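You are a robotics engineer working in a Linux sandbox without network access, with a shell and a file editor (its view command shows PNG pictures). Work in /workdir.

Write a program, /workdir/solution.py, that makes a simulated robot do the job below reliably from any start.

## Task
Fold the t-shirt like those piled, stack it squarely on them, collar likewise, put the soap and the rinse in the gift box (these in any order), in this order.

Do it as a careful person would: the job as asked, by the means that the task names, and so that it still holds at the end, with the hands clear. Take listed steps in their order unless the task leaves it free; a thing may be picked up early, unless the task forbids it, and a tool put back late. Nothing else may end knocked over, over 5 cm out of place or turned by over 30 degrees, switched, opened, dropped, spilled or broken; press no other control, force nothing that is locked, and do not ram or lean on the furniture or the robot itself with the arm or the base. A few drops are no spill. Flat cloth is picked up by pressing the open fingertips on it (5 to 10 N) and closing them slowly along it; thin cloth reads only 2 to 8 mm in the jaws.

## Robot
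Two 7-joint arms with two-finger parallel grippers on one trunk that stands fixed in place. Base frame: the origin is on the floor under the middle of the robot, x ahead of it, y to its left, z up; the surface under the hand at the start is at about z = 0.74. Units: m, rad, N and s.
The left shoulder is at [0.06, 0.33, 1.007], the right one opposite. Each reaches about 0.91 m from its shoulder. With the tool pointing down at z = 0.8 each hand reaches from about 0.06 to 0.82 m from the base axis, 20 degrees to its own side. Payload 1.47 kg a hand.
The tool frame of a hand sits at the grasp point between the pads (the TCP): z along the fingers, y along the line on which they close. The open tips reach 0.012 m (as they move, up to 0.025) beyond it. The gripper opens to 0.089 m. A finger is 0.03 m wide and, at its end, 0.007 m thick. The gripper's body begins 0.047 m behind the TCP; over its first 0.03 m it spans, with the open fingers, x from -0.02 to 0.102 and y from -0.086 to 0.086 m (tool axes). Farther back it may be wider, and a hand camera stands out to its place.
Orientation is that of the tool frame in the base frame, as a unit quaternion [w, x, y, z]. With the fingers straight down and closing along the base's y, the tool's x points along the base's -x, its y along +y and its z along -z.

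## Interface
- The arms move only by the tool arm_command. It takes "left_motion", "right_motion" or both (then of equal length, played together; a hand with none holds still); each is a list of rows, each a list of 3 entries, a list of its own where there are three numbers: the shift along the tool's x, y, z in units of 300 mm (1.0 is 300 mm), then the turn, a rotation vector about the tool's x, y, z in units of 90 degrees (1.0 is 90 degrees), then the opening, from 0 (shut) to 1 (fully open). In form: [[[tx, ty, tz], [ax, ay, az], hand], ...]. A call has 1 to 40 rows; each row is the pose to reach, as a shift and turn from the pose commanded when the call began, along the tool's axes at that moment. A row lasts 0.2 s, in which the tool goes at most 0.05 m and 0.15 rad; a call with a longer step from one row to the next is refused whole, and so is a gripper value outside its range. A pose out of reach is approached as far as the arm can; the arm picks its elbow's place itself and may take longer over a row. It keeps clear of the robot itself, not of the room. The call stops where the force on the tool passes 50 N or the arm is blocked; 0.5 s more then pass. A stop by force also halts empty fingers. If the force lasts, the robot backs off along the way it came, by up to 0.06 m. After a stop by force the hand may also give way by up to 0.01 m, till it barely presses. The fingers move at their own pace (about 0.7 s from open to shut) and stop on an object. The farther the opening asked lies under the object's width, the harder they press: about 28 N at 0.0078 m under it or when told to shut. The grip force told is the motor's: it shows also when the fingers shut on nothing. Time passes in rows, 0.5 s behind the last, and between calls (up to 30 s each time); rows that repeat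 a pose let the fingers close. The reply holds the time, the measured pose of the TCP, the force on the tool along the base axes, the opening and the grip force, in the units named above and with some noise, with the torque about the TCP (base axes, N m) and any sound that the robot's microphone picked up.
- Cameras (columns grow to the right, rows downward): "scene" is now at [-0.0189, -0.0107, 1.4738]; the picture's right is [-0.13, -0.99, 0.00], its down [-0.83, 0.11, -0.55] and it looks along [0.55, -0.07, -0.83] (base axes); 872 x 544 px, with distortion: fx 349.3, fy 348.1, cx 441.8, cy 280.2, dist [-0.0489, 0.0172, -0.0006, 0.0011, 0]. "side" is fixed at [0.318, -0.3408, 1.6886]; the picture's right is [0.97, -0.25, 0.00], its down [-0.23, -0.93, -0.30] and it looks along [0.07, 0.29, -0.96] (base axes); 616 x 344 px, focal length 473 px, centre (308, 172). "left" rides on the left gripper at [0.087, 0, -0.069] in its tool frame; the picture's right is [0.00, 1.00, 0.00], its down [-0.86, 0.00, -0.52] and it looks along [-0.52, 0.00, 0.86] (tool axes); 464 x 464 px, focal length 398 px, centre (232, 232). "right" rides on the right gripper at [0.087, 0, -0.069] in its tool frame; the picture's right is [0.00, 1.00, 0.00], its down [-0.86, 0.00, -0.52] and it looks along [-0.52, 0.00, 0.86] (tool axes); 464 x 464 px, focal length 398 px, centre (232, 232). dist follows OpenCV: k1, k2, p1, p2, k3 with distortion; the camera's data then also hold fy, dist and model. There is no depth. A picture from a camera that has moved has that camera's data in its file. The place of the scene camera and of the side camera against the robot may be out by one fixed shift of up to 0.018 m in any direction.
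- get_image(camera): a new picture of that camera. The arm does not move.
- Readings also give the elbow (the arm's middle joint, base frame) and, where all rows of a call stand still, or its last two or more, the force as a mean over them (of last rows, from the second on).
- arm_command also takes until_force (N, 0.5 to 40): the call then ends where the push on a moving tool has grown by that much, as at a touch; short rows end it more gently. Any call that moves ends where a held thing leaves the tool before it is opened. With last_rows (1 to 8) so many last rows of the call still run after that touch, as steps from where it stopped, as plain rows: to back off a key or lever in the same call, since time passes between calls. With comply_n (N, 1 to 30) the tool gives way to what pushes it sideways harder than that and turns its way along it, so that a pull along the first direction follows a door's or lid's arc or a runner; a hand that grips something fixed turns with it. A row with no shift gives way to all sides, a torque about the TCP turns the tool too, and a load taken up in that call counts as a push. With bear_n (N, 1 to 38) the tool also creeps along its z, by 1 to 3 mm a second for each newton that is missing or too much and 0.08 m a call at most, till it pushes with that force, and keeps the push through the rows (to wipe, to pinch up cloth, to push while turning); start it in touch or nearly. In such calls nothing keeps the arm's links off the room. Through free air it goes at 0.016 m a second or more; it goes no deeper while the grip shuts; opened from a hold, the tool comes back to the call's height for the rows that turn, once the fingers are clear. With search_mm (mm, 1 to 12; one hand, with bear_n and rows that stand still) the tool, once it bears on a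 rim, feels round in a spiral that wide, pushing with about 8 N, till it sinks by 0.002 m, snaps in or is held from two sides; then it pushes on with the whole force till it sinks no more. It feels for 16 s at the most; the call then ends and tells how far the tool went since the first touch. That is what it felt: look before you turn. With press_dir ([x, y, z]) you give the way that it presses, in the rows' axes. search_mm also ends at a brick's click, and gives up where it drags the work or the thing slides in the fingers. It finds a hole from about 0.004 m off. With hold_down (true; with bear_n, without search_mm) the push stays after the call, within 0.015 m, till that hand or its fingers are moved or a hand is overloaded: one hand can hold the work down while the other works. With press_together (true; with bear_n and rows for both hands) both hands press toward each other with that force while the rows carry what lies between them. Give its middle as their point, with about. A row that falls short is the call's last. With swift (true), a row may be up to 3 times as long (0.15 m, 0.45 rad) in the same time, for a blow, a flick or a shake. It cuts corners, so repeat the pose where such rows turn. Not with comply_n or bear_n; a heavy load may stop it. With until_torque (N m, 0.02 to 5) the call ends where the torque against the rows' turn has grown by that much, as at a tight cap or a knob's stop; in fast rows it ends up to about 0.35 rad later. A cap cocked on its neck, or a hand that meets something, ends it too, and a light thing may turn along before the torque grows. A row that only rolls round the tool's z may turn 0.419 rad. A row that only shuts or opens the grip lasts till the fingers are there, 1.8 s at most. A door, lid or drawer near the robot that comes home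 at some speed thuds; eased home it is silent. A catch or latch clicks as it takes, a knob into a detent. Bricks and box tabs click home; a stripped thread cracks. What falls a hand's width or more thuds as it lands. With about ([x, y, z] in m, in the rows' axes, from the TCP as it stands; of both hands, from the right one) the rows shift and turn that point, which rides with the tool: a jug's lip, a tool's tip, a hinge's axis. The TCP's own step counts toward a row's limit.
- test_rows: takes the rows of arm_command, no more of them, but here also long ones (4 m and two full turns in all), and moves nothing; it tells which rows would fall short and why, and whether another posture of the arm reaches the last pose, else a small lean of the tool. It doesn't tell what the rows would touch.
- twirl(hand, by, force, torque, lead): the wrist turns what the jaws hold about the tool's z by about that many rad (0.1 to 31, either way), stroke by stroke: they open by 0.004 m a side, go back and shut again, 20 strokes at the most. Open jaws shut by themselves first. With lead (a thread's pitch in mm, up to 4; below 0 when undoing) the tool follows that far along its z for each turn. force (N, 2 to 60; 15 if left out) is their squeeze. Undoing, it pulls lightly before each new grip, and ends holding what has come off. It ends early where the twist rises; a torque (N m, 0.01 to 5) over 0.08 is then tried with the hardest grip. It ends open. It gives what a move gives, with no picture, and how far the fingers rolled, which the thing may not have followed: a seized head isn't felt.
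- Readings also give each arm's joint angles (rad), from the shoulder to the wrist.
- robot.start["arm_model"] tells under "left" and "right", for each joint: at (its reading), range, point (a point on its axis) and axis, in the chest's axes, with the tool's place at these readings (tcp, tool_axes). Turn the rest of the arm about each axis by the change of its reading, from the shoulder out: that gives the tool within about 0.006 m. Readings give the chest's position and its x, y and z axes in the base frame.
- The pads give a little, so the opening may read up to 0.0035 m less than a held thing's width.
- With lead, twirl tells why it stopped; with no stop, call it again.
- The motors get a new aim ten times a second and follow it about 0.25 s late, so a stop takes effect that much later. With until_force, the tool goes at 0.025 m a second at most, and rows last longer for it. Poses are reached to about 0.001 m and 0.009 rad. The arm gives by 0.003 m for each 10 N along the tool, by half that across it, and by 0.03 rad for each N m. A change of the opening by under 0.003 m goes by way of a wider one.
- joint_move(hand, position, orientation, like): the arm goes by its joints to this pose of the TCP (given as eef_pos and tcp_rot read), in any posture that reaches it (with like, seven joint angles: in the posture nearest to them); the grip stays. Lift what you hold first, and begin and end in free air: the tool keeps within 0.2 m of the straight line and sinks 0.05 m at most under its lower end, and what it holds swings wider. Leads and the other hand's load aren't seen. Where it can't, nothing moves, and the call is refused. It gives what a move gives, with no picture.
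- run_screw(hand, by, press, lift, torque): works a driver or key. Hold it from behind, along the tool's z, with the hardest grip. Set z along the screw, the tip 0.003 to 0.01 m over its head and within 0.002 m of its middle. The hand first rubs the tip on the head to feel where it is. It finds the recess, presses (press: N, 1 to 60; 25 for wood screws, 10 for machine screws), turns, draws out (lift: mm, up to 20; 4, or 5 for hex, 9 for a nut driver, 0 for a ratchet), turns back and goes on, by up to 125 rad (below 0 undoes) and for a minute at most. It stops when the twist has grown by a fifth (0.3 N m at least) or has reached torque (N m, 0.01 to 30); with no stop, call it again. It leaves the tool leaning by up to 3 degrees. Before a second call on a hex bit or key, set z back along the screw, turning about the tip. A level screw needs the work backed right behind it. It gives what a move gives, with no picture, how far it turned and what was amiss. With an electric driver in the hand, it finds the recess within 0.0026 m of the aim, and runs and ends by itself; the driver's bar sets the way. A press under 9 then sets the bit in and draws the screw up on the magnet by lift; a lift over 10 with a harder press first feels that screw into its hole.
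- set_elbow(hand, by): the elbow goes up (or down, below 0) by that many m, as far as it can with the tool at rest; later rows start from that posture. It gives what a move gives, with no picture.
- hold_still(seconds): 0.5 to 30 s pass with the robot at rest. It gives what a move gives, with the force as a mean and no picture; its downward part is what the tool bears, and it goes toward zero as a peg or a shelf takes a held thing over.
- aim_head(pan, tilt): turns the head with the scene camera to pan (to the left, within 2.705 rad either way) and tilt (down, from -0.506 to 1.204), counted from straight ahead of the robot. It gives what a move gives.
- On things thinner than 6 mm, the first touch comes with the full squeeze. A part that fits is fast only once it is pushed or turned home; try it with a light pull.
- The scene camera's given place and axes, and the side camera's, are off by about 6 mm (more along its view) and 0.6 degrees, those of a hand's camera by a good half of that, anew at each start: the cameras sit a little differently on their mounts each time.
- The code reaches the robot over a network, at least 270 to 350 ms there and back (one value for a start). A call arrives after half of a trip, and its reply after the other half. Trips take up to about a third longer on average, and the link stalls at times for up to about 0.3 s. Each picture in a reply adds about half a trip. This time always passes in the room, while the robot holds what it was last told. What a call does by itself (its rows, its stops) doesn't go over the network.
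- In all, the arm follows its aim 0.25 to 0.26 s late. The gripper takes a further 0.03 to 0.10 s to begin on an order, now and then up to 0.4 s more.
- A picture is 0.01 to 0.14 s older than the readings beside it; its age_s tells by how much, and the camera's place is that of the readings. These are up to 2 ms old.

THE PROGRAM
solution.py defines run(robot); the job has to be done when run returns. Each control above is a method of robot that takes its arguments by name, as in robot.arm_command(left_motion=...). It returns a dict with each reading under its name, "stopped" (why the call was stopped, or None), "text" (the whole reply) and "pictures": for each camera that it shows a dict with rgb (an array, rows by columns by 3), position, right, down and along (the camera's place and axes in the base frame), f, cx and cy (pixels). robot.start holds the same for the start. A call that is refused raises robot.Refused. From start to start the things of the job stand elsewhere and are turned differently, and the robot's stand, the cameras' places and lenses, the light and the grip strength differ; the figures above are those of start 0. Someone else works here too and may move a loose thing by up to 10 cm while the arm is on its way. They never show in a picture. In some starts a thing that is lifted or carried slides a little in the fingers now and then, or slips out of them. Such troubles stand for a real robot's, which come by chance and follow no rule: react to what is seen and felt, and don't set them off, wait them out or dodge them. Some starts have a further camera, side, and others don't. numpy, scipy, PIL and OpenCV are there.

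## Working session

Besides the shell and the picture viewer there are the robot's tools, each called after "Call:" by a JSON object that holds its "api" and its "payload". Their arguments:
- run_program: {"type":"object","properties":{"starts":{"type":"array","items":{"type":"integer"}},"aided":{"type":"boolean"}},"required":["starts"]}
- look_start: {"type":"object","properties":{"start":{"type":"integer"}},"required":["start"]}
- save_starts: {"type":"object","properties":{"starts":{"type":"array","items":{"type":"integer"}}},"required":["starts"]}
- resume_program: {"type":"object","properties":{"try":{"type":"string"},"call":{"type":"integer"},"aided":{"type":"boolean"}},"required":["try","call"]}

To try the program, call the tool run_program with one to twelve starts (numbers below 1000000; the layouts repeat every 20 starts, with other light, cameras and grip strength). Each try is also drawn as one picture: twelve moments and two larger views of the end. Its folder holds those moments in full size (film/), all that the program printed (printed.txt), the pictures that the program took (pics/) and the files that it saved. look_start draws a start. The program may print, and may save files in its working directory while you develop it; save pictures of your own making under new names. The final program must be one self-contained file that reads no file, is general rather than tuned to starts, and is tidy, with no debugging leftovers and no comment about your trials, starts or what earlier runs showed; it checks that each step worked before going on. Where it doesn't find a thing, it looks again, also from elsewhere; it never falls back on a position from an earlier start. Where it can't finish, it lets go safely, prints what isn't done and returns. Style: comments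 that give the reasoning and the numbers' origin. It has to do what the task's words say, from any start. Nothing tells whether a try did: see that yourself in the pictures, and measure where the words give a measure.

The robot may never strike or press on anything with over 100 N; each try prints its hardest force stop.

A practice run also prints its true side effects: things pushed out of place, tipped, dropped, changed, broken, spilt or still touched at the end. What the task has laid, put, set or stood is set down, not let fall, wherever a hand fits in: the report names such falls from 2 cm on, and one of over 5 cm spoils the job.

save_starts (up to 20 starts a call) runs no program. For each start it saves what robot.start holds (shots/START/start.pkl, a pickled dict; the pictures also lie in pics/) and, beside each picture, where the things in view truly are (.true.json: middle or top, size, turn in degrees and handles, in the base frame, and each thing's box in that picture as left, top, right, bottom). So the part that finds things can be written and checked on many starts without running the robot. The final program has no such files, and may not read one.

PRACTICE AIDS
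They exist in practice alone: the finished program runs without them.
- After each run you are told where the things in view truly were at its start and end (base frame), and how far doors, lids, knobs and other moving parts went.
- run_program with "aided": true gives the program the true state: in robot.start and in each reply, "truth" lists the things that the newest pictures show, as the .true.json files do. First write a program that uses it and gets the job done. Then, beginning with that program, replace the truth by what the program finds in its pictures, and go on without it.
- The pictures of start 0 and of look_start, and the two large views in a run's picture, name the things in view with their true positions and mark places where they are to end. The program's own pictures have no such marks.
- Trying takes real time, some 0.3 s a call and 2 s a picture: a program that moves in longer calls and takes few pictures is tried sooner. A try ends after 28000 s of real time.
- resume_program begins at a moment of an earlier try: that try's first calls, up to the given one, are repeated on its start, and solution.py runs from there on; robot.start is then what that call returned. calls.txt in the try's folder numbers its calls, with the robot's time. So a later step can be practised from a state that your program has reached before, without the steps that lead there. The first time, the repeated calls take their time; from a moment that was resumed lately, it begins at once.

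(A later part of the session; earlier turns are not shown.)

```bash
cd /workdir; cut -c1-190 runs/026_start482/log.txt | grep -n -i -E "soap|rinse|gift|box|pick|set_down|carry" | head -50
```

```text
10:located gift box Block([0.4289, -0.3894],180.0,[0.146, 0.122],0.784)
13:located rinse Block([0.6633, -0.4273],0.0,[0.036, 0.036],0.822)
16:located soap Block([0.629, -0.287],41.3,[0.062, 0.04],0.770)
18:survey 0.302 {'pile': Block([0.5221, 0.2065],4.6,[0.232, 0.199],0.808), 'gift box': Block([0.4289, -0.3894],180.0,[0.146, 0.122],0.784), 'rinse': Block([0.6633, -0.4273],0.0,[0.036, 0.036],0
22:c=0.54[   54s t=51.7] pick  l:[0.66, 0.42, 1.0] y=3.14 l=[0.0, 0.0] g=0.0890 F=[-0.3, -0.6, -0.9] e=0.02 E=0.34,0.1,0.5,-0.3 r:[0.629, -0.287, 0.778] y=3.86 l=[-0.0, 0.0] g=0.0621 F=[0.1, -0
25:c=0.54[   58s t=56.2] pick  l:[0.66, 0.42, 1.0] y=3.14 l=[0.0, 0.0] g=0.0890 F=[0.9, -0.4, -0.6] e=0.02 E=0.34,0.1,0.5,-0.3 r:[0.63, -0.287, 0.753] y=3.86 l=[0.0, 0.0] g=0.0621 F=[0.5, -0.5,
26:c=0.54[   59s t=57.6] pick  l:[0.66, 0.42, 1.0] y=3.14 l=[0.0, 0.0] g=0.0890 F=[-0.7, -0.3, -0.3] e=0.02 E=0.34,0.1,0.5,-0.3 r:[0.63, -0.287, 0.753] y=3.86 l=[0.0, 0.0] g=0.0416 F=[-0.1, 0.3
27:picked soap True
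28:c=0.54[   62s t=62.1] carry  l:[0.66, 0.42, 1.0] y=3.14 l=[0.0, 0.0] g=0.0890 F=[0.1, 0.0, -0.6] e=0.02 E=0.34,0.1,0.5,-0.3 r:[0.433, -0.577, 0.822] y=3.86 l=[0.0, 0.0] g=0.0416 F=[-0.7, -0.
34:located soap Block([0.4289, -0.5754],41.3,[0.062, 0.04],0.770)
36:located gift box Block([0.4289, -0.3904],180.0,[0.148, 0.122],0.784)
38:c=0.56[   77s t=77.6] carry_box  l:[0.66, 0.42, 1.0] y=3.14 l=[0.0, 0.0] g=0.0890 F=[-0.6, -0.5, 0.2] e=0.02 E=0.34,0.1,0.5,-0.3 r:[0.429, -0.331, 0.796] y=3.14 l=[0.0, -0.0] g=0.0297 F=[0.5
39:c=0.56[   78s t=79.8] carry_box  l:[0.66, 0.42, 1.0] y=3.14 l=[0.0, 0.0] g=0.0890 F=[0.0, -0.5, 0.6] e=0.02 E=0.34,0.1,0.5,-0.3 r:[0.429, -0.331, 0.762] y=3.14 l=[0.0, -0.0] g=0.0297 F=[0.6,
40:c=0.56[   80s t=81.3] carry_box  l:[0.66, 0.42, 1.0] y=3.14 l=[0.0, 0.0] g=0.0890 F=[0.4, 0.0, -0.6] e=0.02 E=0.34,0.1,0.5,-0.3 r:[0.429, -0.331, 0.762] y=3.14 l=[0.0, -0.0] g=0.0028 F=[0.4,
41:c=0.56[   81s t=83.1] carry_box  l:[0.66, 0.42, 1.0] y=3.14 l=[0.0, 0.0] g=0.0890 F=[0.0, 0.4, 0.1] e=0.02 E=0.34,0.1,0.5,-0.3 r:[0.429, -0.39, 0.782] y=3.14 l=[0.0, -0.0] g=0.0028 F=[0.0, -
42:c=0.57[   85s t=86.2] carry_box STOP l:[0.66, 0.42, 1.0] y=3.14 l=[0.0, 0.0] g=0.0890 F=[-0.2, -0.2, 0.1] e=0.02 E=0.34,0.1,0.5,-0.3 r:[0.43, -0.389, 0.762] y=3.14 l=[-0.0, -0.0] g=0.0028 F=
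44:c=0.57[   87s t=87.4] carry_box  l:[0.66, 0.42, 1.0] y=3.14 l=[0.0, 0.0] g=0.0890 F=[0.2, 0.2, 0.1] e=0.02 E=0.34,0.1,0.5,-0.3 r:[0.43, -0.389, 0.762] y=3.14 l=[-0.0, -0.0] g=0.0200 F=[0.3, 
45:c=0.57[   88s t=89.0] carry_box  l:[0.66, 0.42, 1.0] y=3.14 l=[0.0, 0.0] g=0.0890 F=[0.0, -1.4, -0.1] e=0.02 E=0.34,0.1,0.5,-0.3 r:[0.43, -0.389, 0.88] y=3.14 l=[-0.0, -0.0] g=0.0200 F=[-0.5
48:located gift box Block([0.4289, -0.4464],180.0,[0.146, 0.122],0.784)
255:located gift box Block([0.4229, -0.4494],180.0,[0.148, 0.122],0.784)
257:c=0.57[ 1585s t=574.2] carry_box  l:[0.66, 0.42, 1.0] y=3.14 l=[0.0, 0.0] g=0.0890 F=[-0.3, 0.5, -0.2] e=0.02 E=0.34,-0.0,0.5,-0.2 r:[0.423, -0.39, 0.796] y=3.14 l=[0.0, -0.0] g=0.0299 F=[-0
258:c=0.57[ 1587s t=576.5] carry_box  l:[0.66, 0.42, 1.0] y=3.14 l=[0.0, 0.0] g=0.0890 F=[0.3, -0.6, -0.2] e=0.02 E=0.34,-0.0,0.5,-0.2 r:[0.423, -0.39, 0.762] y=3.14 l=[0.0, -0.0] g=0.0299 F=[-0
259:c=0.57[ 1588s t=577.9] carry_box  l:[0.66, 0.42, 1.0] y=3.14 l=[0.0, 0.0] g=0.0890 F=[-0.1, -0.4, 0.2] e=0.02 E=0.34,-0.0,0.5,-0.2 r:[0.423, -0.39, 0.762] y=3.14 l=[0.0, -0.0] g=0.0026 F=[-0
260:c=0.56[ 1591s t=579.9] carry_box  l:[0.66, 0.42, 1.0] y=3.14 l=[0.0, 0.0] g=0.0890 F=[-0.3, 0.5, -0.4] e=0.02 E=0.34,-0.0,0.5,-0.2 r:[0.429, -0.33, 0.782] y=3.14 l=[0.0, -0.0] g=0.0026 F=[0.
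261:c=0.56[ 1595s t=582.9] carry_box STOP l:[0.66, 0.42, 1.0] y=3.14 l=[0.0, 0.0] g=0.0890 F=[0.7, -0.8, 0.8] e=0.02 E=0.34,-0.0,0.5,-0.2 r:[0.431, -0.33, 0.762] y=3.14 l=[0.01, 0.0] g=0.0026 F=
263:c=0.56[ 1596s t=584.1] carry_box  l:[0.66, 0.42, 1.0] y=3.14 l=[0.0, 0.0] g=0.0890 F=[-0.1, 0.2, 0.8] e=0.02 E=0.34,-0.0,0.5,-0.2 r:[0.431, -0.33, 0.762] y=3.14 l=[0.01, 0.0] g=0.0198 F=[0.4
264:c=0.56[ 1598s t=585.5] carry_box  l:[0.66, 0.42, 1.0] y=3.14 l=[0.0, 0.0] g=0.0890 F=[0.0, 0.4, -0.1] e=0.02 E=0.34,-0.0,0.5,-0.2 r:[0.431, -0.33, 0.88] y=3.14 l=[0.01, 0.0] g=0.0198 F=[-0.6
267:located gift box Block([0.4279, -0.3874],180.0,[0.146, 0.122],0.784)
269:located gift box Block([0.4289, -0.3874],180.0,[0.146, 0.12],0.784)
272:located rinse Block([0.704, -0.4255],1.5,[0.088, 0.036],0.785)
274:located soap Block([0.4289, -0.5754],41.3,[0.062, 0.04],0.770)
276:c=0.58[ 1627s t=604.1] pick  l:[0.66, 0.42, 1.0] y=3.14 l=[0.0, 0.0] g=0.0890 F=[-0.2, -0.3, -0.1] e=0.02 E=0.34,-0.0,0.5,-0.2 r:[0.429, -0.575, 0.778] y=3.86 l=[-0.0, 0.0] g=0.0624 F=[-0.8,
279:c=0.60[ 1632s t=609.7] pick  l:[0.66, 0.42, 1.0] y=3.14 l=[0.0, 0.0] g=0.0890 F=[0.3, -0.6, -0.7] e=0.02 E=0.34,-0.0,0.5,-0.2 r:[0.429, -0.575, 0.744] y=3.86 l=[-0.01, -0.0] g=0.0624 F=[-0.3
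280:c=0.60[ 1634s t=611.6] pick  l:[0.66, 0.42, 1.0] y=3.14 l=[0.0, 0.0] g=0.0890 F=[-0.3, -0.9, 0.8] e=0.02 E=0.34,-0.0,0.5,-0.2 r:[0.429, -0.575, 0.744] y=3.86 l=[-0.01, -0.0] g=0.0401 F=[-0.3
281:picked soap True
282:c=0.57[ 1638s t=615.0] carry  l:[0.66, 0.42, 1.0] y=3.14 l=[0.0, 0.0] g=0.0890 F=[0.0, -0.3, 0.7] e=0.02 E=0.34,-0.0,0.5,-0.2 r:[0.459, -0.401, 0.806] y=3.14 l=[-0.01, 0.0] g=0.0401 F=[0.4, 
283:box stays True
289:located gift box Block([0.4279, -0.3874],180.0,[0.146, 0.12],0.784)
291:located rinse Block([0.7044, -0.4255],1.5,[0.088, 0.036],0.785)
293:located soap Block([0.4549, -0.3984],0.0,[0.062, 0.04],0.770)
295:c=0.58[ 1667s t=633.7] pick  l:[0.66, 0.42, 1.0] y=3.14 l=[0.0, 0.0] g=0.0890 F=[0.4, 0.8, -0.8] e=0.02 E=0.34,-0.0,0.5,-0.2 r:[0.704, -0.425, 0.793] y=3.17 l=[-0.06, -0.0] g=0.0489 F=[-0.7,
298:c=0.58[ 1676s t=639.7] pick  l:[0.66, 0.42, 1.0] y=3.14 l=[0.0, 0.0] g=0.0890 F=[0.3, 0.2, -0.6] e=0.02 E=0.34,-0.0,0.5,-0.2 r:[0.704, -0.427, 0.745] y=3.17 l=[-0.06, -0.0] g=0.0489 F=[0.5, 
299:c=0.58[ 1678s t=641.2] pick  l:[0.66, 0.42, 1.0] y=3.14 l=[0.0, 0.0] g=0.0890 F=[-0.2, 0.3, 0.7] e=0.02 E=0.34,-0.0,0.5,-0.2 r:[0.704, -0.427, 0.745] y=3.17 l=[-0.06, -0.0] g=0.0357 F=[-0.5,
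300:picked rinse True
301:c=0.57[ 1686s t=645.6] carry  l:[0.66, 0.42, 1.0] y=3.14 l=[0.0, 0.0] g=0.0890 F=[-0.7, -0.9, 0.3] e=0.02 E=0.34,-0.0,0.5,-0.2 r:[0.39, -0.375, 0.806] y=1.57 l=[-0.0, 0.06] g=0.0357 F=[0.0, 
302:box stays True
305:c=0.57[ 1692s t=649.7] set_down  l:[0.66, 0.42, 1.0] y=3.14 l=[0.0, 0.0] g=0.0890 F=[0.9, 0.2, -0.4] e=0.02 E=0.34,-0.0,0.5,-0.2 r:[0.389, -0.375, 0.806] y=1.57 l=[-0.0, 0.06] g=0.0357 F=[0.
306:c=0.57[ 1695s t=652.5] carry  l:[0.66, 0.42, 1.0] y=3.14 l=[0.0, 0.0] g=0.0890 F=[0.3, -0.2, -0.4] e=0.02 E=0.34,-0.0,0.5,-0.2 r:[0.385, -0.521, 0.806] y=1.57 l=[-0.0, 0.06] g=0.0357 F=[0.4,
312:located gift box Block([0.4289, -0.3874],180.0,[0.146, 0.12],0.784)
314:located rinse Block([0.3839, -0.5179],90.0,[0.088, 0.036],0.785)
```

```bash
cd /workdir; cut -c1-190 runs/026_start496/log.txt | grep -n -i -E "soap|rinse|gift|box|pick|set_down|carry" | head -40; cat src/dev.py | head -90
```

```text
10:located gift box Block([0.5233, -0.34],1.4,[0.146, 0.121],0.784)
13:located rinse Block([0.7027, -0.212],91.7,[0.088, 0.036],0.785)
16:located soap Block([0.715, -0.372],137.5,[0.062, 0.04],0.770)
18:survey 0.348 {'pile': Block([0.5468, 0.3587],19.1,[0.232, 0.199],0.801), 'gift box': Block([0.5233, -0.34],1.4,[0.146, 0.121],0.784), 'rinse': Block([0.7027, -0.212],91.7,[0.088, 0.036],0.78
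22:c=0.44[   49s t=51.9] pick  l:[0.66, 0.42, 1.0] y=3.14 l=[0.0, 0.0] g=0.0888 F=[0.0, 0.2, 0.3] e=0.00 E=0.36,-0.2,0.5,0.0 r:[0.703, -0.212, 0.793] y=4.74 l=[0.0, -0.0] g=0.0583 F=[-0.4, -0.4
25:c=0.48[   54s t=58.1] pick  l:[0.66, 0.42, 1.0] y=3.14 l=[0.0, 0.0] g=0.0888 F=[0.5, 0.6, 0.0] e=0.00 E=0.36,-0.2,0.5,0.0 r:[0.704, -0.213, 0.744] y=4.74 l=[0.0, -0.01] g=0.0583 F=[-0.7, -0.
26:c=0.48[   55s t=60.0] pick  l:[0.66, 0.42, 1.0] y=3.14 l=[0.0, 0.0] g=0.0888 F=[0.1, -0.1, -0.6] e=0.00 E=0.36,-0.2,0.5,0.0 r:[0.704, -0.213, 0.744] y=4.74 l=[0.0, -0.01] g=0.0352 F=[-0.4, 0
27:picked rinse True
28:c=0.45[   61s t=66.5] carry  l:[0.66, 0.42, 1.0] y=3.14 l=[0.0, 0.0] g=0.0888 F=[0.4, -0.4, -0.1] e=0.00 E=0.36,-0.2,0.5,0.0 r:[0.527, -0.472, 0.822] y=1.60 l=[-0.0, 0.01] g=0.0352 F=[-0.2, 
34:located rinse Block([0.531, -0.4754],92.0,[0.088, 0.036],0.785)
178:located gift box Block([0.5233, -0.3399],1.5,[0.146, 0.121],0.784)
180:located rinse Block([0.531, -0.4749],90.0,[0.088, 0.036],0.785)
182:located soap Block([0.715, -0.372],137.5,[0.062, 0.04],0.770)
184:c=0.56[ 1136s t=399.6] pick  l:[0.66, 0.42, 1.0] y=3.14 l=[0.0, 0.0] g=0.0889 F=[0.8, 0.3, 0.3] e=0.02 E=0.34,-0.0,0.5,-0.2 r:[0.715, -0.372, 0.778] y=2.40 l=[0.04, -0.04] g=0.0625 F=[0.1, -
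187:c=0.57[ 1139s t=403.3] pick  l:[0.66, 0.42, 1.0] y=3.14 l=[0.0, 0.0] g=0.0889 F=[0.4, -0.1, 0.4] e=0.02 E=0.34,-0.0,0.5,-0.2 r:[0.711, -0.373, 0.754] y=2.39 l=[0.03, -0.04] g=0.0625 F=[-1.1,
188:c=0.57[ 1140s t=405.2] pick  l:[0.66, 0.42, 1.0] y=3.14 l=[0.0, 0.0] g=0.0889 F=[1.3, 0.7, -0.3] e=0.02 E=0.34,-0.0,0.5,-0.2 r:[0.711, -0.373, 0.754] y=2.39 l=[0.03, -0.04] g=0.0401 F=[-0.5,
189:picked soap True
190:c=0.56[ 1142s t=408.1] carry STOP l:[0.66, 0.42, 1.0] y=3.14 l=[0.0, 0.0] g=0.0889 F=[-0.1, 0.3, 1.2] e=0.02 E=0.34,-0.0,0.5,-0.2 r:[0.562, -0.36, 0.805] y=2.93 l=[0.05, -0.03] g=0.0000 F=[0
195:located gift box Block([0.5248, -0.3395],1.7,[0.147, 0.121],0.784)
197:located rinse Block([0.5315, -0.4754],92.4,[0.088, 0.036],0.785)
200:located soap Block([0.641, -0.3678],158.1,[0.062, 0.04],0.770)
202:c=0.56[ 1162s t=430.4] pick  l:[0.66, 0.42, 1.0] y=3.14 l=[0.0, 0.0] g=0.0889 F=[0.1, 0.8, 1.4] e=0.02 E=0.34,-0.0,0.5,-0.2 r:[0.641, -0.368, 0.778] y=2.76 l=[0.28, -0.11] g=0.0623 F=[0.3, 0
205:c=0.56[ 1164s t=434.4] pick  l:[0.66, 0.42, 1.0] y=3.14 l=[0.0, 0.0] g=0.0889 F=[-1.1, -0.4, 0.4] e=0.02 E=0.34,-0.0,0.5,-0.2 r:[0.64, -0.367, 0.758] y=2.76 l=[0.27, -0.11] g=0.0623 F=[-0.3,
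206:c=0.56[ 1165s t=436.4] pick  l:[0.66, 0.42, 1.0] y=3.14 l=[0.0, 0.0] g=0.0889 F=[0.0, 0.9, -0.1] e=0.02 E=0.34,-0.0,0.5,-0.2 r:[0.64, -0.367, 0.758] y=2.76 l=[0.27, -0.11] g=0.0399 F=[-0.6, 
207:picked soap True
208:c=0.56[ 1166s t=438.8] carry STOP l:[0.66, 0.42, 1.0] y=3.14 l=[0.0, 0.0] g=0.0889 F=[-0.4, -0.8, 0.7] e=0.02 E=0.34,-0.0,0.5,-0.2 r:[0.514, -0.356, 0.805] y=3.11 l=[0.3, -0.02] g=0.0000 F=[
214:located gift box Block([0.4751, -0.3349],180.0,[0.148, 0.12],0.784)
216:located rinse Block([0.5314, -0.4758],92.2,[0.088, 0.036],0.785)
219:located soap Block([0.584, -0.3553],168.4,[0.062, 0.04],0.770)
221:c=0.58[ 1187s t=463.4] pick  l:[0.66, 0.42, 1.0] y=3.14 l=[0.0, 0.0] g=0.0889 F=[-0.2, -0.2, -0.1] e=0.02 E=0.34,-0.0,0.5,-0.2 r:[0.531, -0.476, 0.793] y=1.61 l=[0.0, -0.0] g=0.0584 F=[0.3, 
224:c=0.59[ 1190s t=469.7] pick  l:[0.66, 0.42, 1.0] y=3.14 l=[0.0, 0.0] g=0.0889 F=[0.2, -0.2, -0.2] e=0.02 E=0.34,-0.0,0.5,-0.2 r:[0.534, -0.476, 0.744] y=1.61 l=[-0.0, 0.0] g=0.0584 F=[0.2, 0
225:c=0.59[ 1191s t=471.6] pick  l:[0.66, 0.42, 1.0] y=3.14 l=[0.0, 0.0] g=0.0889 F=[0.2, 0.1, 0.4] e=0.02 E=0.34,-0.0,0.5,-0.2 r:[0.534, -0.476, 0.744] y=1.61 l=[-0.0, 0.0] g=0.0354 F=[0.1, 0.0
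226:picked rinse True
227:c=0.56[ 1193s t=474.0] carry  l:[0.66, 0.42, 1.0] y=3.14 l=[0.0, 0.0] g=0.0889 F=[0.7, 0.9, -0.7] e=0.02 E=0.34,-0.0,0.5,-0.2 r:[0.505, -0.339, 0.806] y=1.57 l=[0.0, 0.0] g=0.0354 F=[0.0, 0.
228:box stays True
234:located gift box Block([0.4761, -0.3349],0.0,[0.146, 0.12],0.784)
236:located rinse Block([0.5101, -0.3379],90.0,[0.088, 0.036],0.785)
238:located soap Block([0.584, -0.3553],175.3,[0.062, 0.04],0.770)
240:picked soap False
242:located gift box Block([0.4751, -0.3349],180.0,[0.146, 0.12],0.784)
# ======== development wrappers (not part of the final program)
import os, sys, time, pickle, traceback, builtins
N = int(os.getcwd().split('start')[-1].split('_')[0]) if 'start' in os.getcwd() else 0
T0 = time.time(); NV = [0]; X = {}; LAST = {}
Block.__repr__ = lambda s: f'Block({np.round(s.centre,4).tolist()},{math.degrees(s.angle):.1f},{np.round(s.size,3).tolist()},{s.top:.3f})'
Pose.__repr__ = lambda s: f'Pose({np.round(s.origin,4).tolist()},{math.degrees(s.angle):.1f},{s.face},misfit {s.misfit:.3f})'
def P(*a):
    with open('log.txt', 'a') as f, np.printoptions(precision=3, suppress=True): builtins.print(*a, file=f)
def print(*a):
    builtins.print(*a); P('PRINT', *a, traceback.format_exc())
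def after(owner, name):
    def deco(g):
        f = owner[name] if isinstance(owner, dict) else getattr(owner, name)
        def w(*a, **k):
            r = f(*a, **k); g(r, *a, **k); return r
        owner.__setitem__(name, w) if isinstance(owner, dict) else setattr(owner, name, w)
    return deco
def show(v):
    im = np.clip(v.rgb, 0, 255).astype(np.uint8).copy()
    cv2.imwrite(f'view{NV[0]:02d}.png', im[..., ::-1]); pickle.dump((v.cam, v.centre, v.z), open(f'view{NV[0]:02d}.pkl', 'wb')); P('view', NV[0], np.round(v.centre, 3)); NV[0] += 1
    if time.time() - T0 > X.get('limit', 1e9): X['limit'] = 1e9; raise Trouble('dev time limit')
def report(view, pose, tag):
    P(tag, pose, '\n   u:', {v: np.round(extent(view, pose, 0, v) * 1000).tolist() for v in (-0.24, -0.18, -0.12, -0.06, 0, 0.06, 0.11)},
      '\n   v:', {u: np.round(extent(view, pose, 1, u) * 1000).tolist() for u in (-0.14, -0.07, 0, 0.07, 0.14)})
@after(Arms, 'move')
def _(r, s, *ways, **k):
    f = sys._getframe(2)
    while f.f_code.co_name in ('<genexpr>', 'haul', 'move', 'w'): f = f.f_back
    tag = {'let_go': 'release', 'give_up_hold': 'give up', 'pinch': 'pinch' if 'bear_n' in k else 'touch'}.get(f.f_code.co_name, f.f_code.co_name)
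    L = s.reply
    def one(h):
        st = s.state[h]; e = arm_shape(h, st[:3], st[3], st[None, 4:6], 0.04)[0][0, -2]
        return f"{h[0]}:{np.round(st[:3],3).tolist()} y={st[3]:.2f} l={np.round(st[4:6],2).tolist()} g={s.gap(h):.4f} F={s.force(h).tolist()} e={norm(e-L[h+'_elbow']):.2f} E={L[h+'_elbow'][1]:.2f},{L[h+'_joint angles'][0]:.1f},{L[h+'_joint angles'][1]:.1f},{L[h+'_joint angles'][2]:.1f}"
    P(f"c={passage(LAST['rows'])[0]:.2f}[{time.time()-T0:5.0f}s t={L['t']:.1f}] {tag} {'STOP' if L['stopped'] else '' if r else 'SHORT'}", one('left'), one('right'))
    for l in L['text'].split('\n'):
        if l and not any(l.startswith(k) for k in ('t:', 'left_', 'right_', 'chest', 'head pan', 'left joints', 'right joints', 'stops so far')): P('   >', l[:200])
@after(Arms, 'rows')
def _(r, *a, **k): LAST['rows'] = r
@after(Bench, 'locate')
def _(r, b, name): P('located', name, r)
@after(Bench, 'locate_pile')
def _(r, b): P('pile', r)
@after(Bench, 'survey')
def _(r, b): LAST['bench'] = b; P('survey', b.near_edge, b.things); P('board', b.right_edge, b.board)
@after(globals(), 'box_berth')
def _(r, b): P('berth', b.lane_beside(r), r)
@after(Gift, 'box_stays')
def _(r, *a): P('box stays', r)
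@after(Gift, 'pick')
def _(r, g): P('picked', g.name, r)
@after(Shirt, 'look')
def _(r, *a): show(r)
@after(Shirt, 'ready')
def _(r, s, view, body, lays):
    P('fit', body, view.area(view.cloth), 'ready', r, lays, [np.round(s.sleeve_grip(view, body, side, 0) or 0, 3) for side in (-1, 1)] if body.misfit < 0.2 else '')
@after(Shirt, 'spread')
def _(r, s): report(*r, 'flat')
@after(Shirt, 'hang_and_lay')
def _(r, s, grips, *a): P('hem [' if len(a) == 4 else 'tips', np.array(grips).round(3).tolist(), r)
@after(Shirt, 'hang_from')
def _(r, s, grip, closing): P('hang', grip, r)
@after(Shirt, 'sleeve_grip')
def _(r, s, view, pose, side, beyond):
    if r and sys._getframe(2).f_code.co_name == 'fold_side': P('rims', np.round(r, 3), round(beyond, 3))
@after(Shirt, 'fold_side')
def _(r, s, view, pose, side, crease):
    if r is not view: report(r, pose, 'side')
@after(Shirt, 'fold_half')
def _(r, s, view, pose): report(r, pose, 'half')
@after(STOCK, 'find')
def _(r, view, *a): LAST['face'] = r, view
_packet = Shirt.packet
@after(Shirt, 'packet')
def _(r, s, view, leeway):
    p = _packet(s, view, 1e9); P('packet', p, LAST['face'][0], 'stray', p.distance(view.outline).max()); P('face', s.print_offset, 'accepted', r is not None)
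@after(Shirt, 'packet_on_pile')
def _(r, s, packet, leeway):
    face, view = LAST['face']; show(view); pile = s.bench.things['pile']; laid = Block(face.at(s.print_offset[0]), face.angle + s.print_offset[1], packet.size, pile.top)
    P('stacked', face, laid, 'off', (laid.centre - pile.centre) @ pile.axes.T, math.degrees(wrap(laid.angle - pile.angle)), 'stray', np.minimum(pile.distance(view.outline), laid.distance(view.outline)).max(), r is not None)
def restore(robot, src, upto='flat'):
    b = Bench(robot); B = lambda c, a, s, t: Block(c, math.radians(a), s, t)
    for l in open(f'/workdir/runs/{src}_start{N}/log.txt'):
        if l.startswith(upto): break
        if l.startswith('survey'): b.near_edge = float(l.split()[1]); b.things = eval(l[l.index('{'):], dict(Block=B))
        if l.startswith('board'): b.right_edge = float(l.split()[1]); b.board = eval(l[l.index('Block'):], dict(Block=B))
        if l.startswith('located'): b.things[l[8:l.index(' Block')]] = eval(l[l.index('Block'):], dict(Block=B))
    b.lane = b.lane_beside(b.things['gift box'])
    s = Shirt(b); s.spot = s.best_lie().at((0, -0.05))
    return b, s
work = run
```

View /workdir/runs/026_start482/film.png

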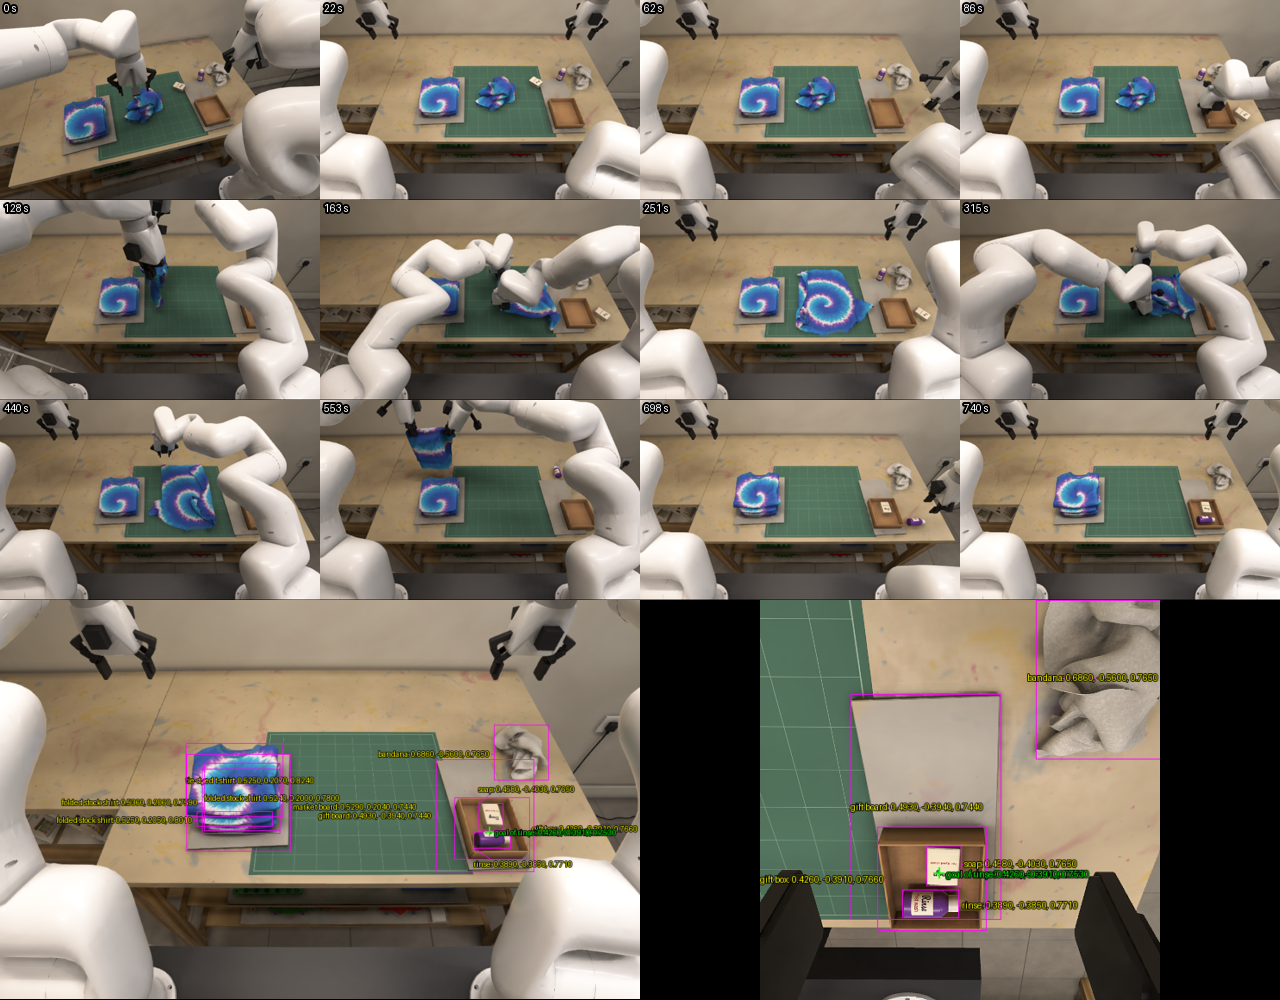

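```bash
cd /workdir; sed -n 49,135p runs/026_start482/log.txt | sed -E 's/ e=[0-9.]+ E=[-0-9.,]+//g' | cut -c1-215; ls runs/026_start482/pics | wc -l
```

```text
c=0.53[   93s t=94.3] travel  l:[0.66, 0.42, 1.0] y=3.14 l=[0.0, 0.0] g=0.0890 F=[-0.5, -0.1, 0.3] r:[0.66, -0.42, 1.0] y=3.14 l=[0.0, 0.0] g=0.0887 F=[0.2, 0.2, -0.4]
c=0.17[   98s t=100.1] travel  l:[0.535, -0.077, 1.195] y=3.14 l=[0.54, 0.0] g=0.0890 F=[-0.1, 0.0, -0.7] r:[0.66, -0.42, 1.0] y=3.15 l=[0.0, 0.0] g=0.0887 F=[0.0, 0.2, 0.5]
view 0 [ 0.561 -0.077]
fit Pose([0.5905, -0.1715],257.7,-1,misfit 0.822) 0.030063999999999997 ready False 0 
c=0.17[  104s t=105.9] travel  l:[0.66, 0.42, 1.0] y=3.14 l=[0.0, 0.0] g=0.0890 F=[1.2, 0.2, -0.8] r:[0.66, -0.42, 1.0] y=3.15 l=[0.0, 0.0] g=0.0887 F=[0.5, -0.7, -0.3]
c=0.08[  107s t=108.8] travel  l:[0.493, 0.029, 0.855] y=1.60 l=[0.0, 0.0] g=0.0399 F=[0.4, 0.8, 0.2] r:[0.605, -0.173, 0.855] y=2.05 l=[0.0, -0.0] g=0.0400 F=[0.2, -0.1, 0.5]
c=0.07[  109s t=110.7] travel  l:[0.506, 0.02, 0.791] y=1.60 l=[0.0, 0.0] g=0.0399 F=[-0.1, 1.1, -0.2] r:[0.62, -0.168, 0.791] y=2.05 l=[0.0, -0.0] g=0.0400 F=[-0.6, 1.0, 0.1]
c=0.07[  116s t=113.2] touch  l:[0.506, 0.02, 0.75] y=1.60 l=[0.0, 0.0] g=0.0399 F=[0.0, 0.6, -0.7] r:[0.62, -0.168, 0.75] y=2.05 l=[0.0, -0.0] g=0.0400 F=[0.0, 1.1, -0.6]
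c=0.07[  180s t=119.8] pinch  l:[0.508, 0.018, 0.743] y=1.60 l=[0.01, -0.0] g=0.0034 F=[0.0, -0.2, 4.4] r:[0.623, -0.167, 0.743] y=2.05 l=[0.01, 0.01] g=0.0040 F=[-0.1, 0.0, 6.6]
c=0.03[  230s t=124.2] hang_and_lay  l:[0.432, 0.028, 1.07] y=2.63 l=[-0.02, -0.15] g=0.0034 F=[-0.1, 0.3, -0.6] r:[0.652, 0.028, 1.07] y=3.08 l=[0.26, 0.16] g=0.0040 F=[0.1, -0.3, 0.7]
c=0.03[  267s t=128.3] hang_and_lay SHORT l:[0.373, 0.03, 1.067] y=2.63 l=[-0.03, -0.15] g=0.0034 F=[-0.2, 0.3, -1.1] r:[0.695, 0.029, 1.062] y=3.08 l=[0.25, 0.15] g=0.0040 F=[0.1, 0.1, -0.5]
   > right hand out of reach, approached as far as the arm can: row 2 (row 2: the arm is stretched; short by 0.019 m and 0.0 rad)
c=0.02[  302s t=132.2] hang_and_lay  l:[0.385, -0.302, 0.752] y=2.63 l=[-0.02, -0.3] g=0.0034 F=[-0.2, 0.0, 1.4] r:[0.699, -0.302, 0.752] y=3.08 l=[0.0, 0.0] g=0.0040 F=[-0.2, 0.7, 0.2]
c=0.03[  322s t=134.8] sweep_off  l:[0.385, -0.302, 0.785] y=2.63 l=[0.14, -0.27] g=0.0274 F=[-0.7, 0.5, -0.2] r:[0.699, -0.302, 0.785] y=3.08 l=[0.0, 0.0] g=0.0279 F=[0.8, 0.1, 0.3]
tips [[0.62, -0.168], [0.506, 0.02]] True
c=0.03[  329s t=136.8] travel  l:[0.385, -0.302, 0.785] y=2.63 l=[0.14, -0.27] g=0.0274 F=[-0.3, 0.2, 0.6] r:[0.661, -0.303, 0.935] y=3.08 l=[0.0, 0.0] g=0.0279 F=[-0.9, 0.0, 0.1]
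c=0.05[  332s t=138.3] travel  l:[0.377, -0.286, 0.855] y=2.63 l=[0.14, -0.27] g=0.0274 F=[0.1, 1.1, -1.5] r:[0.661, -0.303, 0.935] y=3.08 l=[0.0, 0.0] g=0.0279 F=[-0.3, 0.8, 0.3]
c=0.05[  334s t=141.3] travel  l:[0.66, 0.42, 1.0] y=3.14 l=[0.0, 0.0] g=0.0887 F=[0.1, -1.0, 0.1] r:[0.66, -0.42, 1.0] y=3.14 l=[0.0, 0.0] g=0.0890 F=[0.0, 0.0, -0.8]
c=0.13[  335s t=144.0] travel  l:[0.515, -0.122, 1.195] y=3.14 l=[0.54, 0.0] g=0.0887 F=[0.5, -0.8, 0.3] r:[0.66, -0.42, 1.0] y=3.14 l=[0.0, 0.0] g=0.0890 F=[0.9, 0.2, 0.1]
c=0.13[  338s t=146.9] travel  l:[0.66, 0.42, 1.0] y=3.14 l=[0.0, 0.0] g=0.0887 F=[0.8, -0.6, 1.0] r:[0.66, -0.42, 1.0] y=3.14 l=[0.0, 0.0] g=0.0890 F=[0.6, -0.1, 0.3]
c=0.46[  340s t=149.5] travel  l:[0.66, 0.42, 1.0] y=3.14 l=[0.0, 0.0] g=0.0887 F=[0.5, 0.5, 0.7] r:[0.507, -0.224, 1.195] y=3.14 l=[0.54, 0.0] g=0.0890 F=[-0.2, 0.1, 0.6]
view 1 [ 0.534 -0.224]
fit Pose([0.5759, -0.2439],351.5,-1,misfit 0.454) 0.0803 ready False 0 
c=0.46[  344s t=153.6] travel  l:[0.66, 0.42, 1.0] y=3.14 l=[0.0, 0.0] g=0.0887 F=[0.1, 0.8, 0.3] r:[0.66, -0.42, 1.0] y=3.14 l=[0.0, 0.0] g=0.0890 F=[0.4, 0.1, 2.2]
c=0.03[  346s t=155.8] travel  l:[0.665, -0.082, 0.855] y=3.18 l=[0.24, 0.01] g=0.0398 F=[1.1, -0.2, 1.0] r:[0.469, -0.106, 0.855] y=3.21 l=[0.3, 0.02] g=0.0400 F=[-0.4, -0.2, 0.6]
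c=0.03[  347s t=157.8] travel  l:[0.678, -0.091, 0.791] y=3.18 l=[0.24, 0.01] g=0.0398 F=[0.6, -0.5, 0.1] r:[0.483, -0.098, 0.791] y=3.21 l=[0.3, 0.02] g=0.0400 F=[0.2, -0.8, 0.2]
c=0.03[  352s t=160.2] touch  l:[0.678, -0.091, 0.75] y=3.18 l=[0.24, 0.01] g=0.0398 F=[0.4, -1.1, 0.4] r:[0.483, -0.098, 0.75] y=3.21 l=[0.3, 0.02] g=0.0400 F=[-0.4, 0.3, -0.4]
c=0.03[  368s t=162.9] pinch  l:[0.681, -0.094, 0.745] y=3.17 l=[0.24, -0.0] g=0.0034 F=[-0.6, -0.4, 5.8] r:[0.487, -0.096, 0.749] y=3.21 l=[0.31, 0.02] g=0.0025 F=[0.7, 0.5, 5.6]
c=0.03[  397s t=167.5] hang_and_lay  l:[0.229, -0.054, 1.21] y=4.71 l=[0.0, 0.0] g=0.0028 F=[1.5, 0.3, -0.3] r:[0.229, -0.25, 1.21] y=4.71 l=[0.0, 0.0] g=0.0025 F=[0.2, 0.6, 0.3]
c=0.03[  404s t=169.1] hang_and_lay STOP l:[0.229, -0.048, 1.208] y=4.72 l=[-0.01, 0.01] g=0.0028 F=[-0.2, -1.7, 0.1] r:[0.231, -0.26, 1.208] y=4.71 l=[-0.0, 0.01] g=0.0025 F=[0.7, 2.5, 0.2]
   > stopped in row 1 (right hand): the force on the tool changed by as much as was asked; the commanded pose now lies on the row's line, as far along as the tool got
c=0.04[  430s t=173.4] hang_and_lay  l:[0.749, -0.05, 0.75] y=4.71 l=[0.27, -0.13] g=0.0028 F=[0.4, -1.0, 0.1] r:[0.749, -0.254, 0.75] y=4.71 l=[0.0, 0.0] g=0.0025 F=[-0.5, 0.4, 1.9]
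c=0.06[  443s t=176.4] sweep_off  l:[0.789, -0.05, 0.785] y=4.71 l=[0.41, -0.19] g=0.0282 F=[0.1, 0.6, 0.7] r:[0.789, -0.254, 0.785] y=4.71 l=[0.13, -0.07] g=0.0286 F=[0.0, -0.5, -0.2]
hem [ [[0.483, -0.098], [0.678, -0.091]] True
c=0.06[  444s t=178.6] travel  l:[0.773, -0.042, 0.855] y=4.71 l=[0.41, -0.19] g=0.0282 F=[0.1, 0.3, 0.5] r:[0.772, -0.256, 0.855] y=4.71 l=[0.13, -0.07] g=0.0286 F=[-0.2, -0.5, -0.1]
c=0.07[  446s t=181.8] travel  l:[0.66, 0.42, 1.0] y=3.14 l=[0.0, 0.0] g=0.0888 F=[-0.4, 0.2, 0.5] r:[0.66, -0.42, 1.0] y=3.14 l=[0.0, 0.0] g=0.0888 F=[-0.3, 0.4, 0.0]
c=0.12[  448s t=184.9] travel  l:[0.52, -0.13, 1.194] y=3.14 l=[0.59, -0.05] g=0.0888 F=[0.0, -0.3, -1.0] r:[0.66, -0.42, 1.0] y=3.14 l=[0.0, 0.0] g=0.0888 F=[0.1, -0.1, 0.6]
view 2 [ 0.569 -0.152]
fit Pose([0.5127, -0.1686],183.2,1,misfit 0.140) 0.124276 ready False 1 [array([-0.177,  0.072]), array([0.201, 0.028])]
hem [ [[0.756, -0.251], [0.764, -0.047]] None
c=0.12[  457s t=192.4] travel  l:[0.66, 0.42, 1.0] y=3.14 l=[0.0, 0.0] g=0.0888 F=[1.4, 0.4, -0.3] r:[0.66, -0.42, 1.0] y=3.14 l=[0.0, 0.0] g=0.0888 F=[-0.2, -0.3, 0.3]
c=0.09[  459s t=195.4] travel  l:[0.45, 0.026, 0.855] y=2.45 l=[0.0, 0.0] g=0.0396 F=[0.4, -0.7, 0.2] r:[0.75, -0.041, 0.855] y=3.76 l=[0.24, 0.17] g=0.0402 F=[-0.2, 0.2, -0.9]
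c=0.07[  461s t=197.4] travel  l:[0.463, 0.017, 0.791] y=2.45 l=[0.0, 0.0] g=0.0396 F=[0.0, -0.5, -0.2] r:[0.765, -0.034, 0.791] y=3.76 l=[0.24, 0.17] g=0.0402 F=[0.0, 0.1, 0.0]
c=0.07[  467s t=199.8] touch  l:[0.463, 0.017, 0.75] y=2.45 l=[0.0, 0.0] g=0.0396 F=[0.4, 0.1, -0.4] r:[0.765, -0.034, 0.75] y=3.76 l=[0.24, 0.17] g=0.0402 F=[1.0, 0.6, 0.3]
c=0.07[  505s t=206.5] pinch  l:[0.465, 0.017, 0.744] y=2.45 l=[0.01, -0.0] g=0.0040 F=[-0.6, -1.1, 6.4] r:[0.764, -0.03, 0.747] y=3.76 l=[0.25, 0.17] g=0.0049 F=[-0.2, -1.2, 6.9]
c=0.03[  530s t=210.4] hang_and_lay  l:[0.395, -0.332, 1.07] y=2.62 l=[-0.03, -0.6] g=0.0037 F=[0.2, -0.5, -0.3] r:[0.689, -0.332, 1.07] y=3.92 l=[0.13, 0.07] g=0.0044 F=[-0.5, -0.5, 0.7]
c=-0.00[  538s t=212.3] hang_and_lay  l:[0.37, -0.332, 1.07] y=2.62 l=[-0.03, -0.6] g=0.0037 F=[2.3, -0.5, -0.8] r:[0.714, -0.332, 1.07] y=3.92 l=[0.13, 0.07] g=0.0044 F=[-0.9, -0.5, 0.2]
c=-0.00[  686s t=234.2] hang_and_lay  l:[0.38, -0.002, 0.752] y=2.62 l=[0.0, 0.0] g=0.0037 F=[0.4, 0.1, 0.6] r:[0.704, -0.002, 0.752] y=3.92 l=[0.15, -0.01] g=0.0044 F=[-0.7, -0.1, 3.9]
c=0.03[  699s t=236.5] sweep_off  l:[0.38, -0.002, 0.785] y=2.62 l=[0.0, 0.0] g=0.0275 F=[0.3, 0.1, 0.1] r:[0.704, -0.002, 0.785] y=3.92 l=[0.15, -0.01] g=0.0285 F=[0.6, 0.6, 0.0]
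tips [[0.765, -0.034], [0.463, 0.017]] True
c=0.03[  702s t=238.1] travel  l:[0.368, 0.011, 0.855] y=2.62 l=[0.0, 0.0] g=0.0275 F=[-0.5, 0.4, -0.3] r:[0.688, -0.01, 0.855] y=3.92 l=[0.15, -0.01] g=0.0285 F=[-0.3, -0.4, 0.4]
c=0.04[  704s t=241.1] travel  l:[0.66, 0.42, 1.0] y=3.14 l=[0.0, 0.0] g=0.0888 F=[-0.4, -0.1, -0.8] r:[0.66, -0.42, 1.0] y=3.14 l=[0.0, 0.0] g=0.0887 F=[1.0, 0.1, 0.0]
c=0.09[  705s t=244.5] travel  l:[0.494, -0.158, 1.194] y=3.14 l=[0.59, -0.05] g=0.0888 F=[0.0, 0.1, -1.0] r:[0.66, -0.42, 1.0] y=3.14 l=[0.0, 0.0] g=0.0887 F=[0.8, 0.5, 0.2]
view 3 [ 0.542 -0.182]
fit Pose([0.4943, -0.1141],192.0,1,misfit 0.135) 0.116532 ready False 1 [array([-0.227,  0.057]), array([0.165, 0.066])]
c=0.09[  712s t=250.9] travel  l:[0.66, 0.42, 1.0] y=3.14 l=[0.0, 0.0] g=0.0888 F=[0.7, 0.0, -0.8] r:[0.66, -0.42, 1.0] y=3.14 l=[0.0, 0.0] g=0.0887 F=[-0.4, -0.1, 0.3]
c=0.04[  715s t=253.6] travel  l:[0.681, 0.024, 0.855] y=1.51 l=[-0.01, -0.12] g=0.0399 F=[0.2, 0.3, 0.5] r:[0.72, -0.173, 0.855] y=3.27 l=[0.0, 0.0] g=0.0397 F=[0.0, 0.2, 0.1]
c=0.03[  716s t=255.6] travel  l:[0.695, 0.017, 0.791] y=1.51 l=[-0.01, -0.12] g=0.0399 F=[0.4, 0.4, 0.4] r:[0.735, -0.17, 0.791] y=3.27 l=[0.0, 0.0] g=0.0397 F=[0.0, -0.4, -0.4]
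c=0.03[  721s t=258.1] touch  l:[0.695, 0.017, 0.75] y=1.51 l=[-0.01, -0.12] g=0.0399 F=[0.2, -0.9, 0.3] r:[0.735, -0.17, 0.75] y=3.27 l=[0.0, 0.0] g=0.0397 F=[0.6, -0.1, 1.1]
c=0.03[  757s t=264.7] pinch  l:[0.697, 0.016, 0.742] y=1.51 l=[-0.01, -0.12] g=0.0043 F=[3.2, 0.0, 4.8] r:[0.733, -0.168, 0.744] y=3.28 l=[-0.0, -0.0] g=0.0041 F=[-0.3, 0.6, 6.3]
c=0.03[  788s t=268.9] hang_and_lay  l:[0.446, 0.028, 1.07] y=2.87 l=[0.15, -0.02] g=0.0040 F=[0.2, 0.2, -0.3] r:[0.638, 0.028, 1.07] y=4.63 l=[0.14, 0.26] g=0.0031 F=[-0.2, -0.7, -0.2]
c=0.03[  805s t=272.1] hang_and_lay STOP l:[0.399, 0.029, 1.066] y=2.86 l=[0.14, -0.02] g=0.0040 F=[2.6, -0.7, -0.3] r:[0.68, 0.027, 1.064] y=4.63 l=[0.14, 0.26] g=0.0037 F=[-2.4, 0.2, 0.7]
   > right hand out of reach, approached as far as the arm can: row 2 (row 2: the arm is stretched; short by 0.034 m and 0.0 rad)
   > stopped in row 2 (left hand): the force on the tool changed by as much as was asked; the commanded pose now lies on the row's line, as far along as the tool got
c=0.03[  827s t=275.8] hang_and_lay  l:[0.406, -0.302, 0.752] y=2.87 l=[-0.02, -0.3] g=0.0040 F=[0.5, -0.5, 0.4] r:[0.678, -0.302, 0.752] y=4.63 l=[0.0, 0.0] g=0.0037 F=[-1.1, 0.1, 2.1]
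c=0.02[  841s t=277.9] sweep_off  l:[0.406, -0.302, 0.785] y=2.87 l=[0.14, -0.27] g=0.0278 F=[-0.3, 0.4, -0.9] r:[0.678, -0.302, 0.785] y=4.63 l=[0.0, 0.0] g=0.0285 F=[-0.7, -0.2, -0.8]
tips [[0.695, 0.017], [0.735, -0.17]] True
c=0.02[  860s t=280.5] travel  l:[0.406, -0.302, 0.785] y=2.87 l=[0.14, -0.27] g=0.0278 F=[-1.0, 0.2, 0.9] r:[0.641, -0.304, 0.935] y=4.63 l=[0.0, 0.0] g=0.0285 F=[0.5, -0.2, 0.8]
c=0.05[  875s t=282.7] travel  l:[0.397, -0.286, 0.855] y=2.87 l=[0.14, -0.27] g=0.0278 F=[0.5, 1.8, -0.6] r:[0.641, -0.304, 0.935] y=4.63 l=[0.0, 0.0] g=0.0285 F=[-1.0, 0.3, -0.5]
c=0.05[  878s t=285.8] travel  l:[0.66, 0.42, 1.0] y=3.14 l=[0.0, 0.0] g=0.0887 F=[0.3, -0.7, 0.1] r:[0.66, -0.42, 1.0] y=3.14 l=[0.0, 0.0] g=0.0888 F=[0.2, 0.5, 0.3]
c=0.13[  880s t=289.0] travel  l:[0.515, -0.122, 1.195] y=3.14 l=[0.54, 0.0] g=0.0887 F=[-0.4, 1.2, -0.5] r:[0.66, -0.42, 1.0] y=3.14 l=[0.0, 0.0] g=0.0888 F=[-0.1, -0.1, 0.9]
c=0.13[  884s t=292.7] travel  l:[0.66, 0.42, 1.0] y=3.14 l=[0.0, 0.0] g=0.0887 F=[0.1, 0.0, -0.3] r:[0.66, -0.42, 1.0] y=3.14 l=[0.0, 0.0] g=0.0888 F=[0.7, -0.4, 0.3]
c=0.47[  885s t=295.3] travel  l:[0.66, 0.42, 1.0] y=3.14 l=[0.0, 0.0] g=0.0887 F=[0.7, -0.2, 0.6] r:[0.536, -0.224, 1.195] y=3.14 l=[0.54, 0.0] g=0.0888 F=[-0.7, 0.1, -0.2]
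view 4 [ 0.563 -0.224]
fit Pose([0.5393, -0.2104],0.8,1,misfit 0.461) 0.073808 ready False 1 
c=0.47[  892s t=300.5] travel  l:[0.66, 0.42, 1.0] y=3.14 l=[0.0, 0.0] g=0.0887 F=[-0.3, -0.4, 0.2] r:[0.66, -0.42, 1.0] y=3.14 l=[0.0, 0.0] g=0.0888 F=[0.2, 1.3, 1.6]
c=0.04[  895s t=303.7] travel  l:[0.431, -0.083, 0.855] y=2.04 l=[0.05, -0.11] g=0.0401 F=[0.1, -0.2, -1.1] r:[0.688, -0.109, 0.855] y=3.58 l=[0.0, 0.0] g=0.0393 F=[0.6, 0.5, 0.0]
c=0.03[  896s t=305.7] travel  l:[0.442, -0.095, 0.791] y=2.04 l=[0.05, -0.11] g=0.0401 F=[-0.1, -0.4, 0.0] r:[0.703, -0.104, 0.791] y=3.58 l=[0.0, 0.0] g=0.0393 F=[0.2, -0.4, 0.7]
c=0.03[  903s t=308.3] touch  l:[0.442, -0.095, 0.75] y=2.04 l=[0.05, -0.11] g=0.0401 F=[0.6, 1.2, 0.1] r:[0.703, -0.104, 0.75] y=3.58 l=[0.0, 0.0] g=0.0393 F=[0.4, 0.4, 0.3]
c=0.03[  951s t=314.9] pinch  l:[0.442, -0.098, 0.742] y=2.04 l=[0.06, -0.11] g=0.0045 F=[-0.5, -0.7, 5.6] r:[0.707, -0.104, 0.743] y=3.58 l=[0.0, 0.0] g=0.0048 F=[0.3, -0.2, 5.1]
c=0.03[  972s t=318.7] hang_and_lay  l:[0.411, 0.028, 1.07] y=2.07 l=[0.0, 0.0] g=0.0045 F=[-0.2, 0.1, -0.4] r:[0.673, 0.028, 1.07] y=3.61 l=[0.39, 0.23] g=0.0048 F=[-0.3, -0.3, 0.0]
c=0.03[  981s t=321.2] hang_and_lay  l:[0.37, 0.028, 1.07] y=2.07 l=[0.0, 0.0] g=0.0045 F=[1.6, -0.4, 0.0] r:[0.714, 0.028, 1.07] y=3.61 l=[0.39, 0.23] g=0.0048 F=[-1.5, 0.9, -0.1]
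c=0.02[  997s t=325.0] hang_and_lay  l:[0.38, -0.302, 0.752] y=2.07 l=[-0.02, -0.3] g=0.0045 F=[0.7, 0.1, 2.2] r:[0.704, -0.302, 0.752] y=3.61 l=[0.0, 0.0] g=0.0048 F=[-1.4, 0.9, 0.2]
c=0.03[ 1010s t=327.8] sweep_off  l:[0.38, -0.302, 0.785] y=2.07 l=[0.14, -0.27] g=0.0288 F=[0.3, 0.0, 0.8] r:[0.704, -0.302, 0.785] y=3.61 l=[0.0, 0.0] g=0.0275 F=[0.2, -0.2, -0.2]
tips [[0.703, -0.104], [0.442, -0.095]] True
c=0.03[ 1018s t=329.9] travel  l:[0.38, -0.302, 0.785] y=2.07 l=[0.14, -0.27] g=0.0288 F=[-0.5, -0.7, 0.5] r:[0.667, -0.303, 0.935] y=3.61 l=[0.0, 0.0] g=0.0275 F=[-0.3, 0.3, -0.1]
c=0.04[ 1022s t=331.4] travel  l:[0.372, -0.286, 0.855] y=2.07 l=[0.14, -0.27] g=0.0288 F=[-0.7, -0.1, -0.1] r:[0.667, -0.303, 0.935] y=3.61 l=[0.0, 0.0] g=0.0275 F=[0.8, 0.7, 0.0]
136
```

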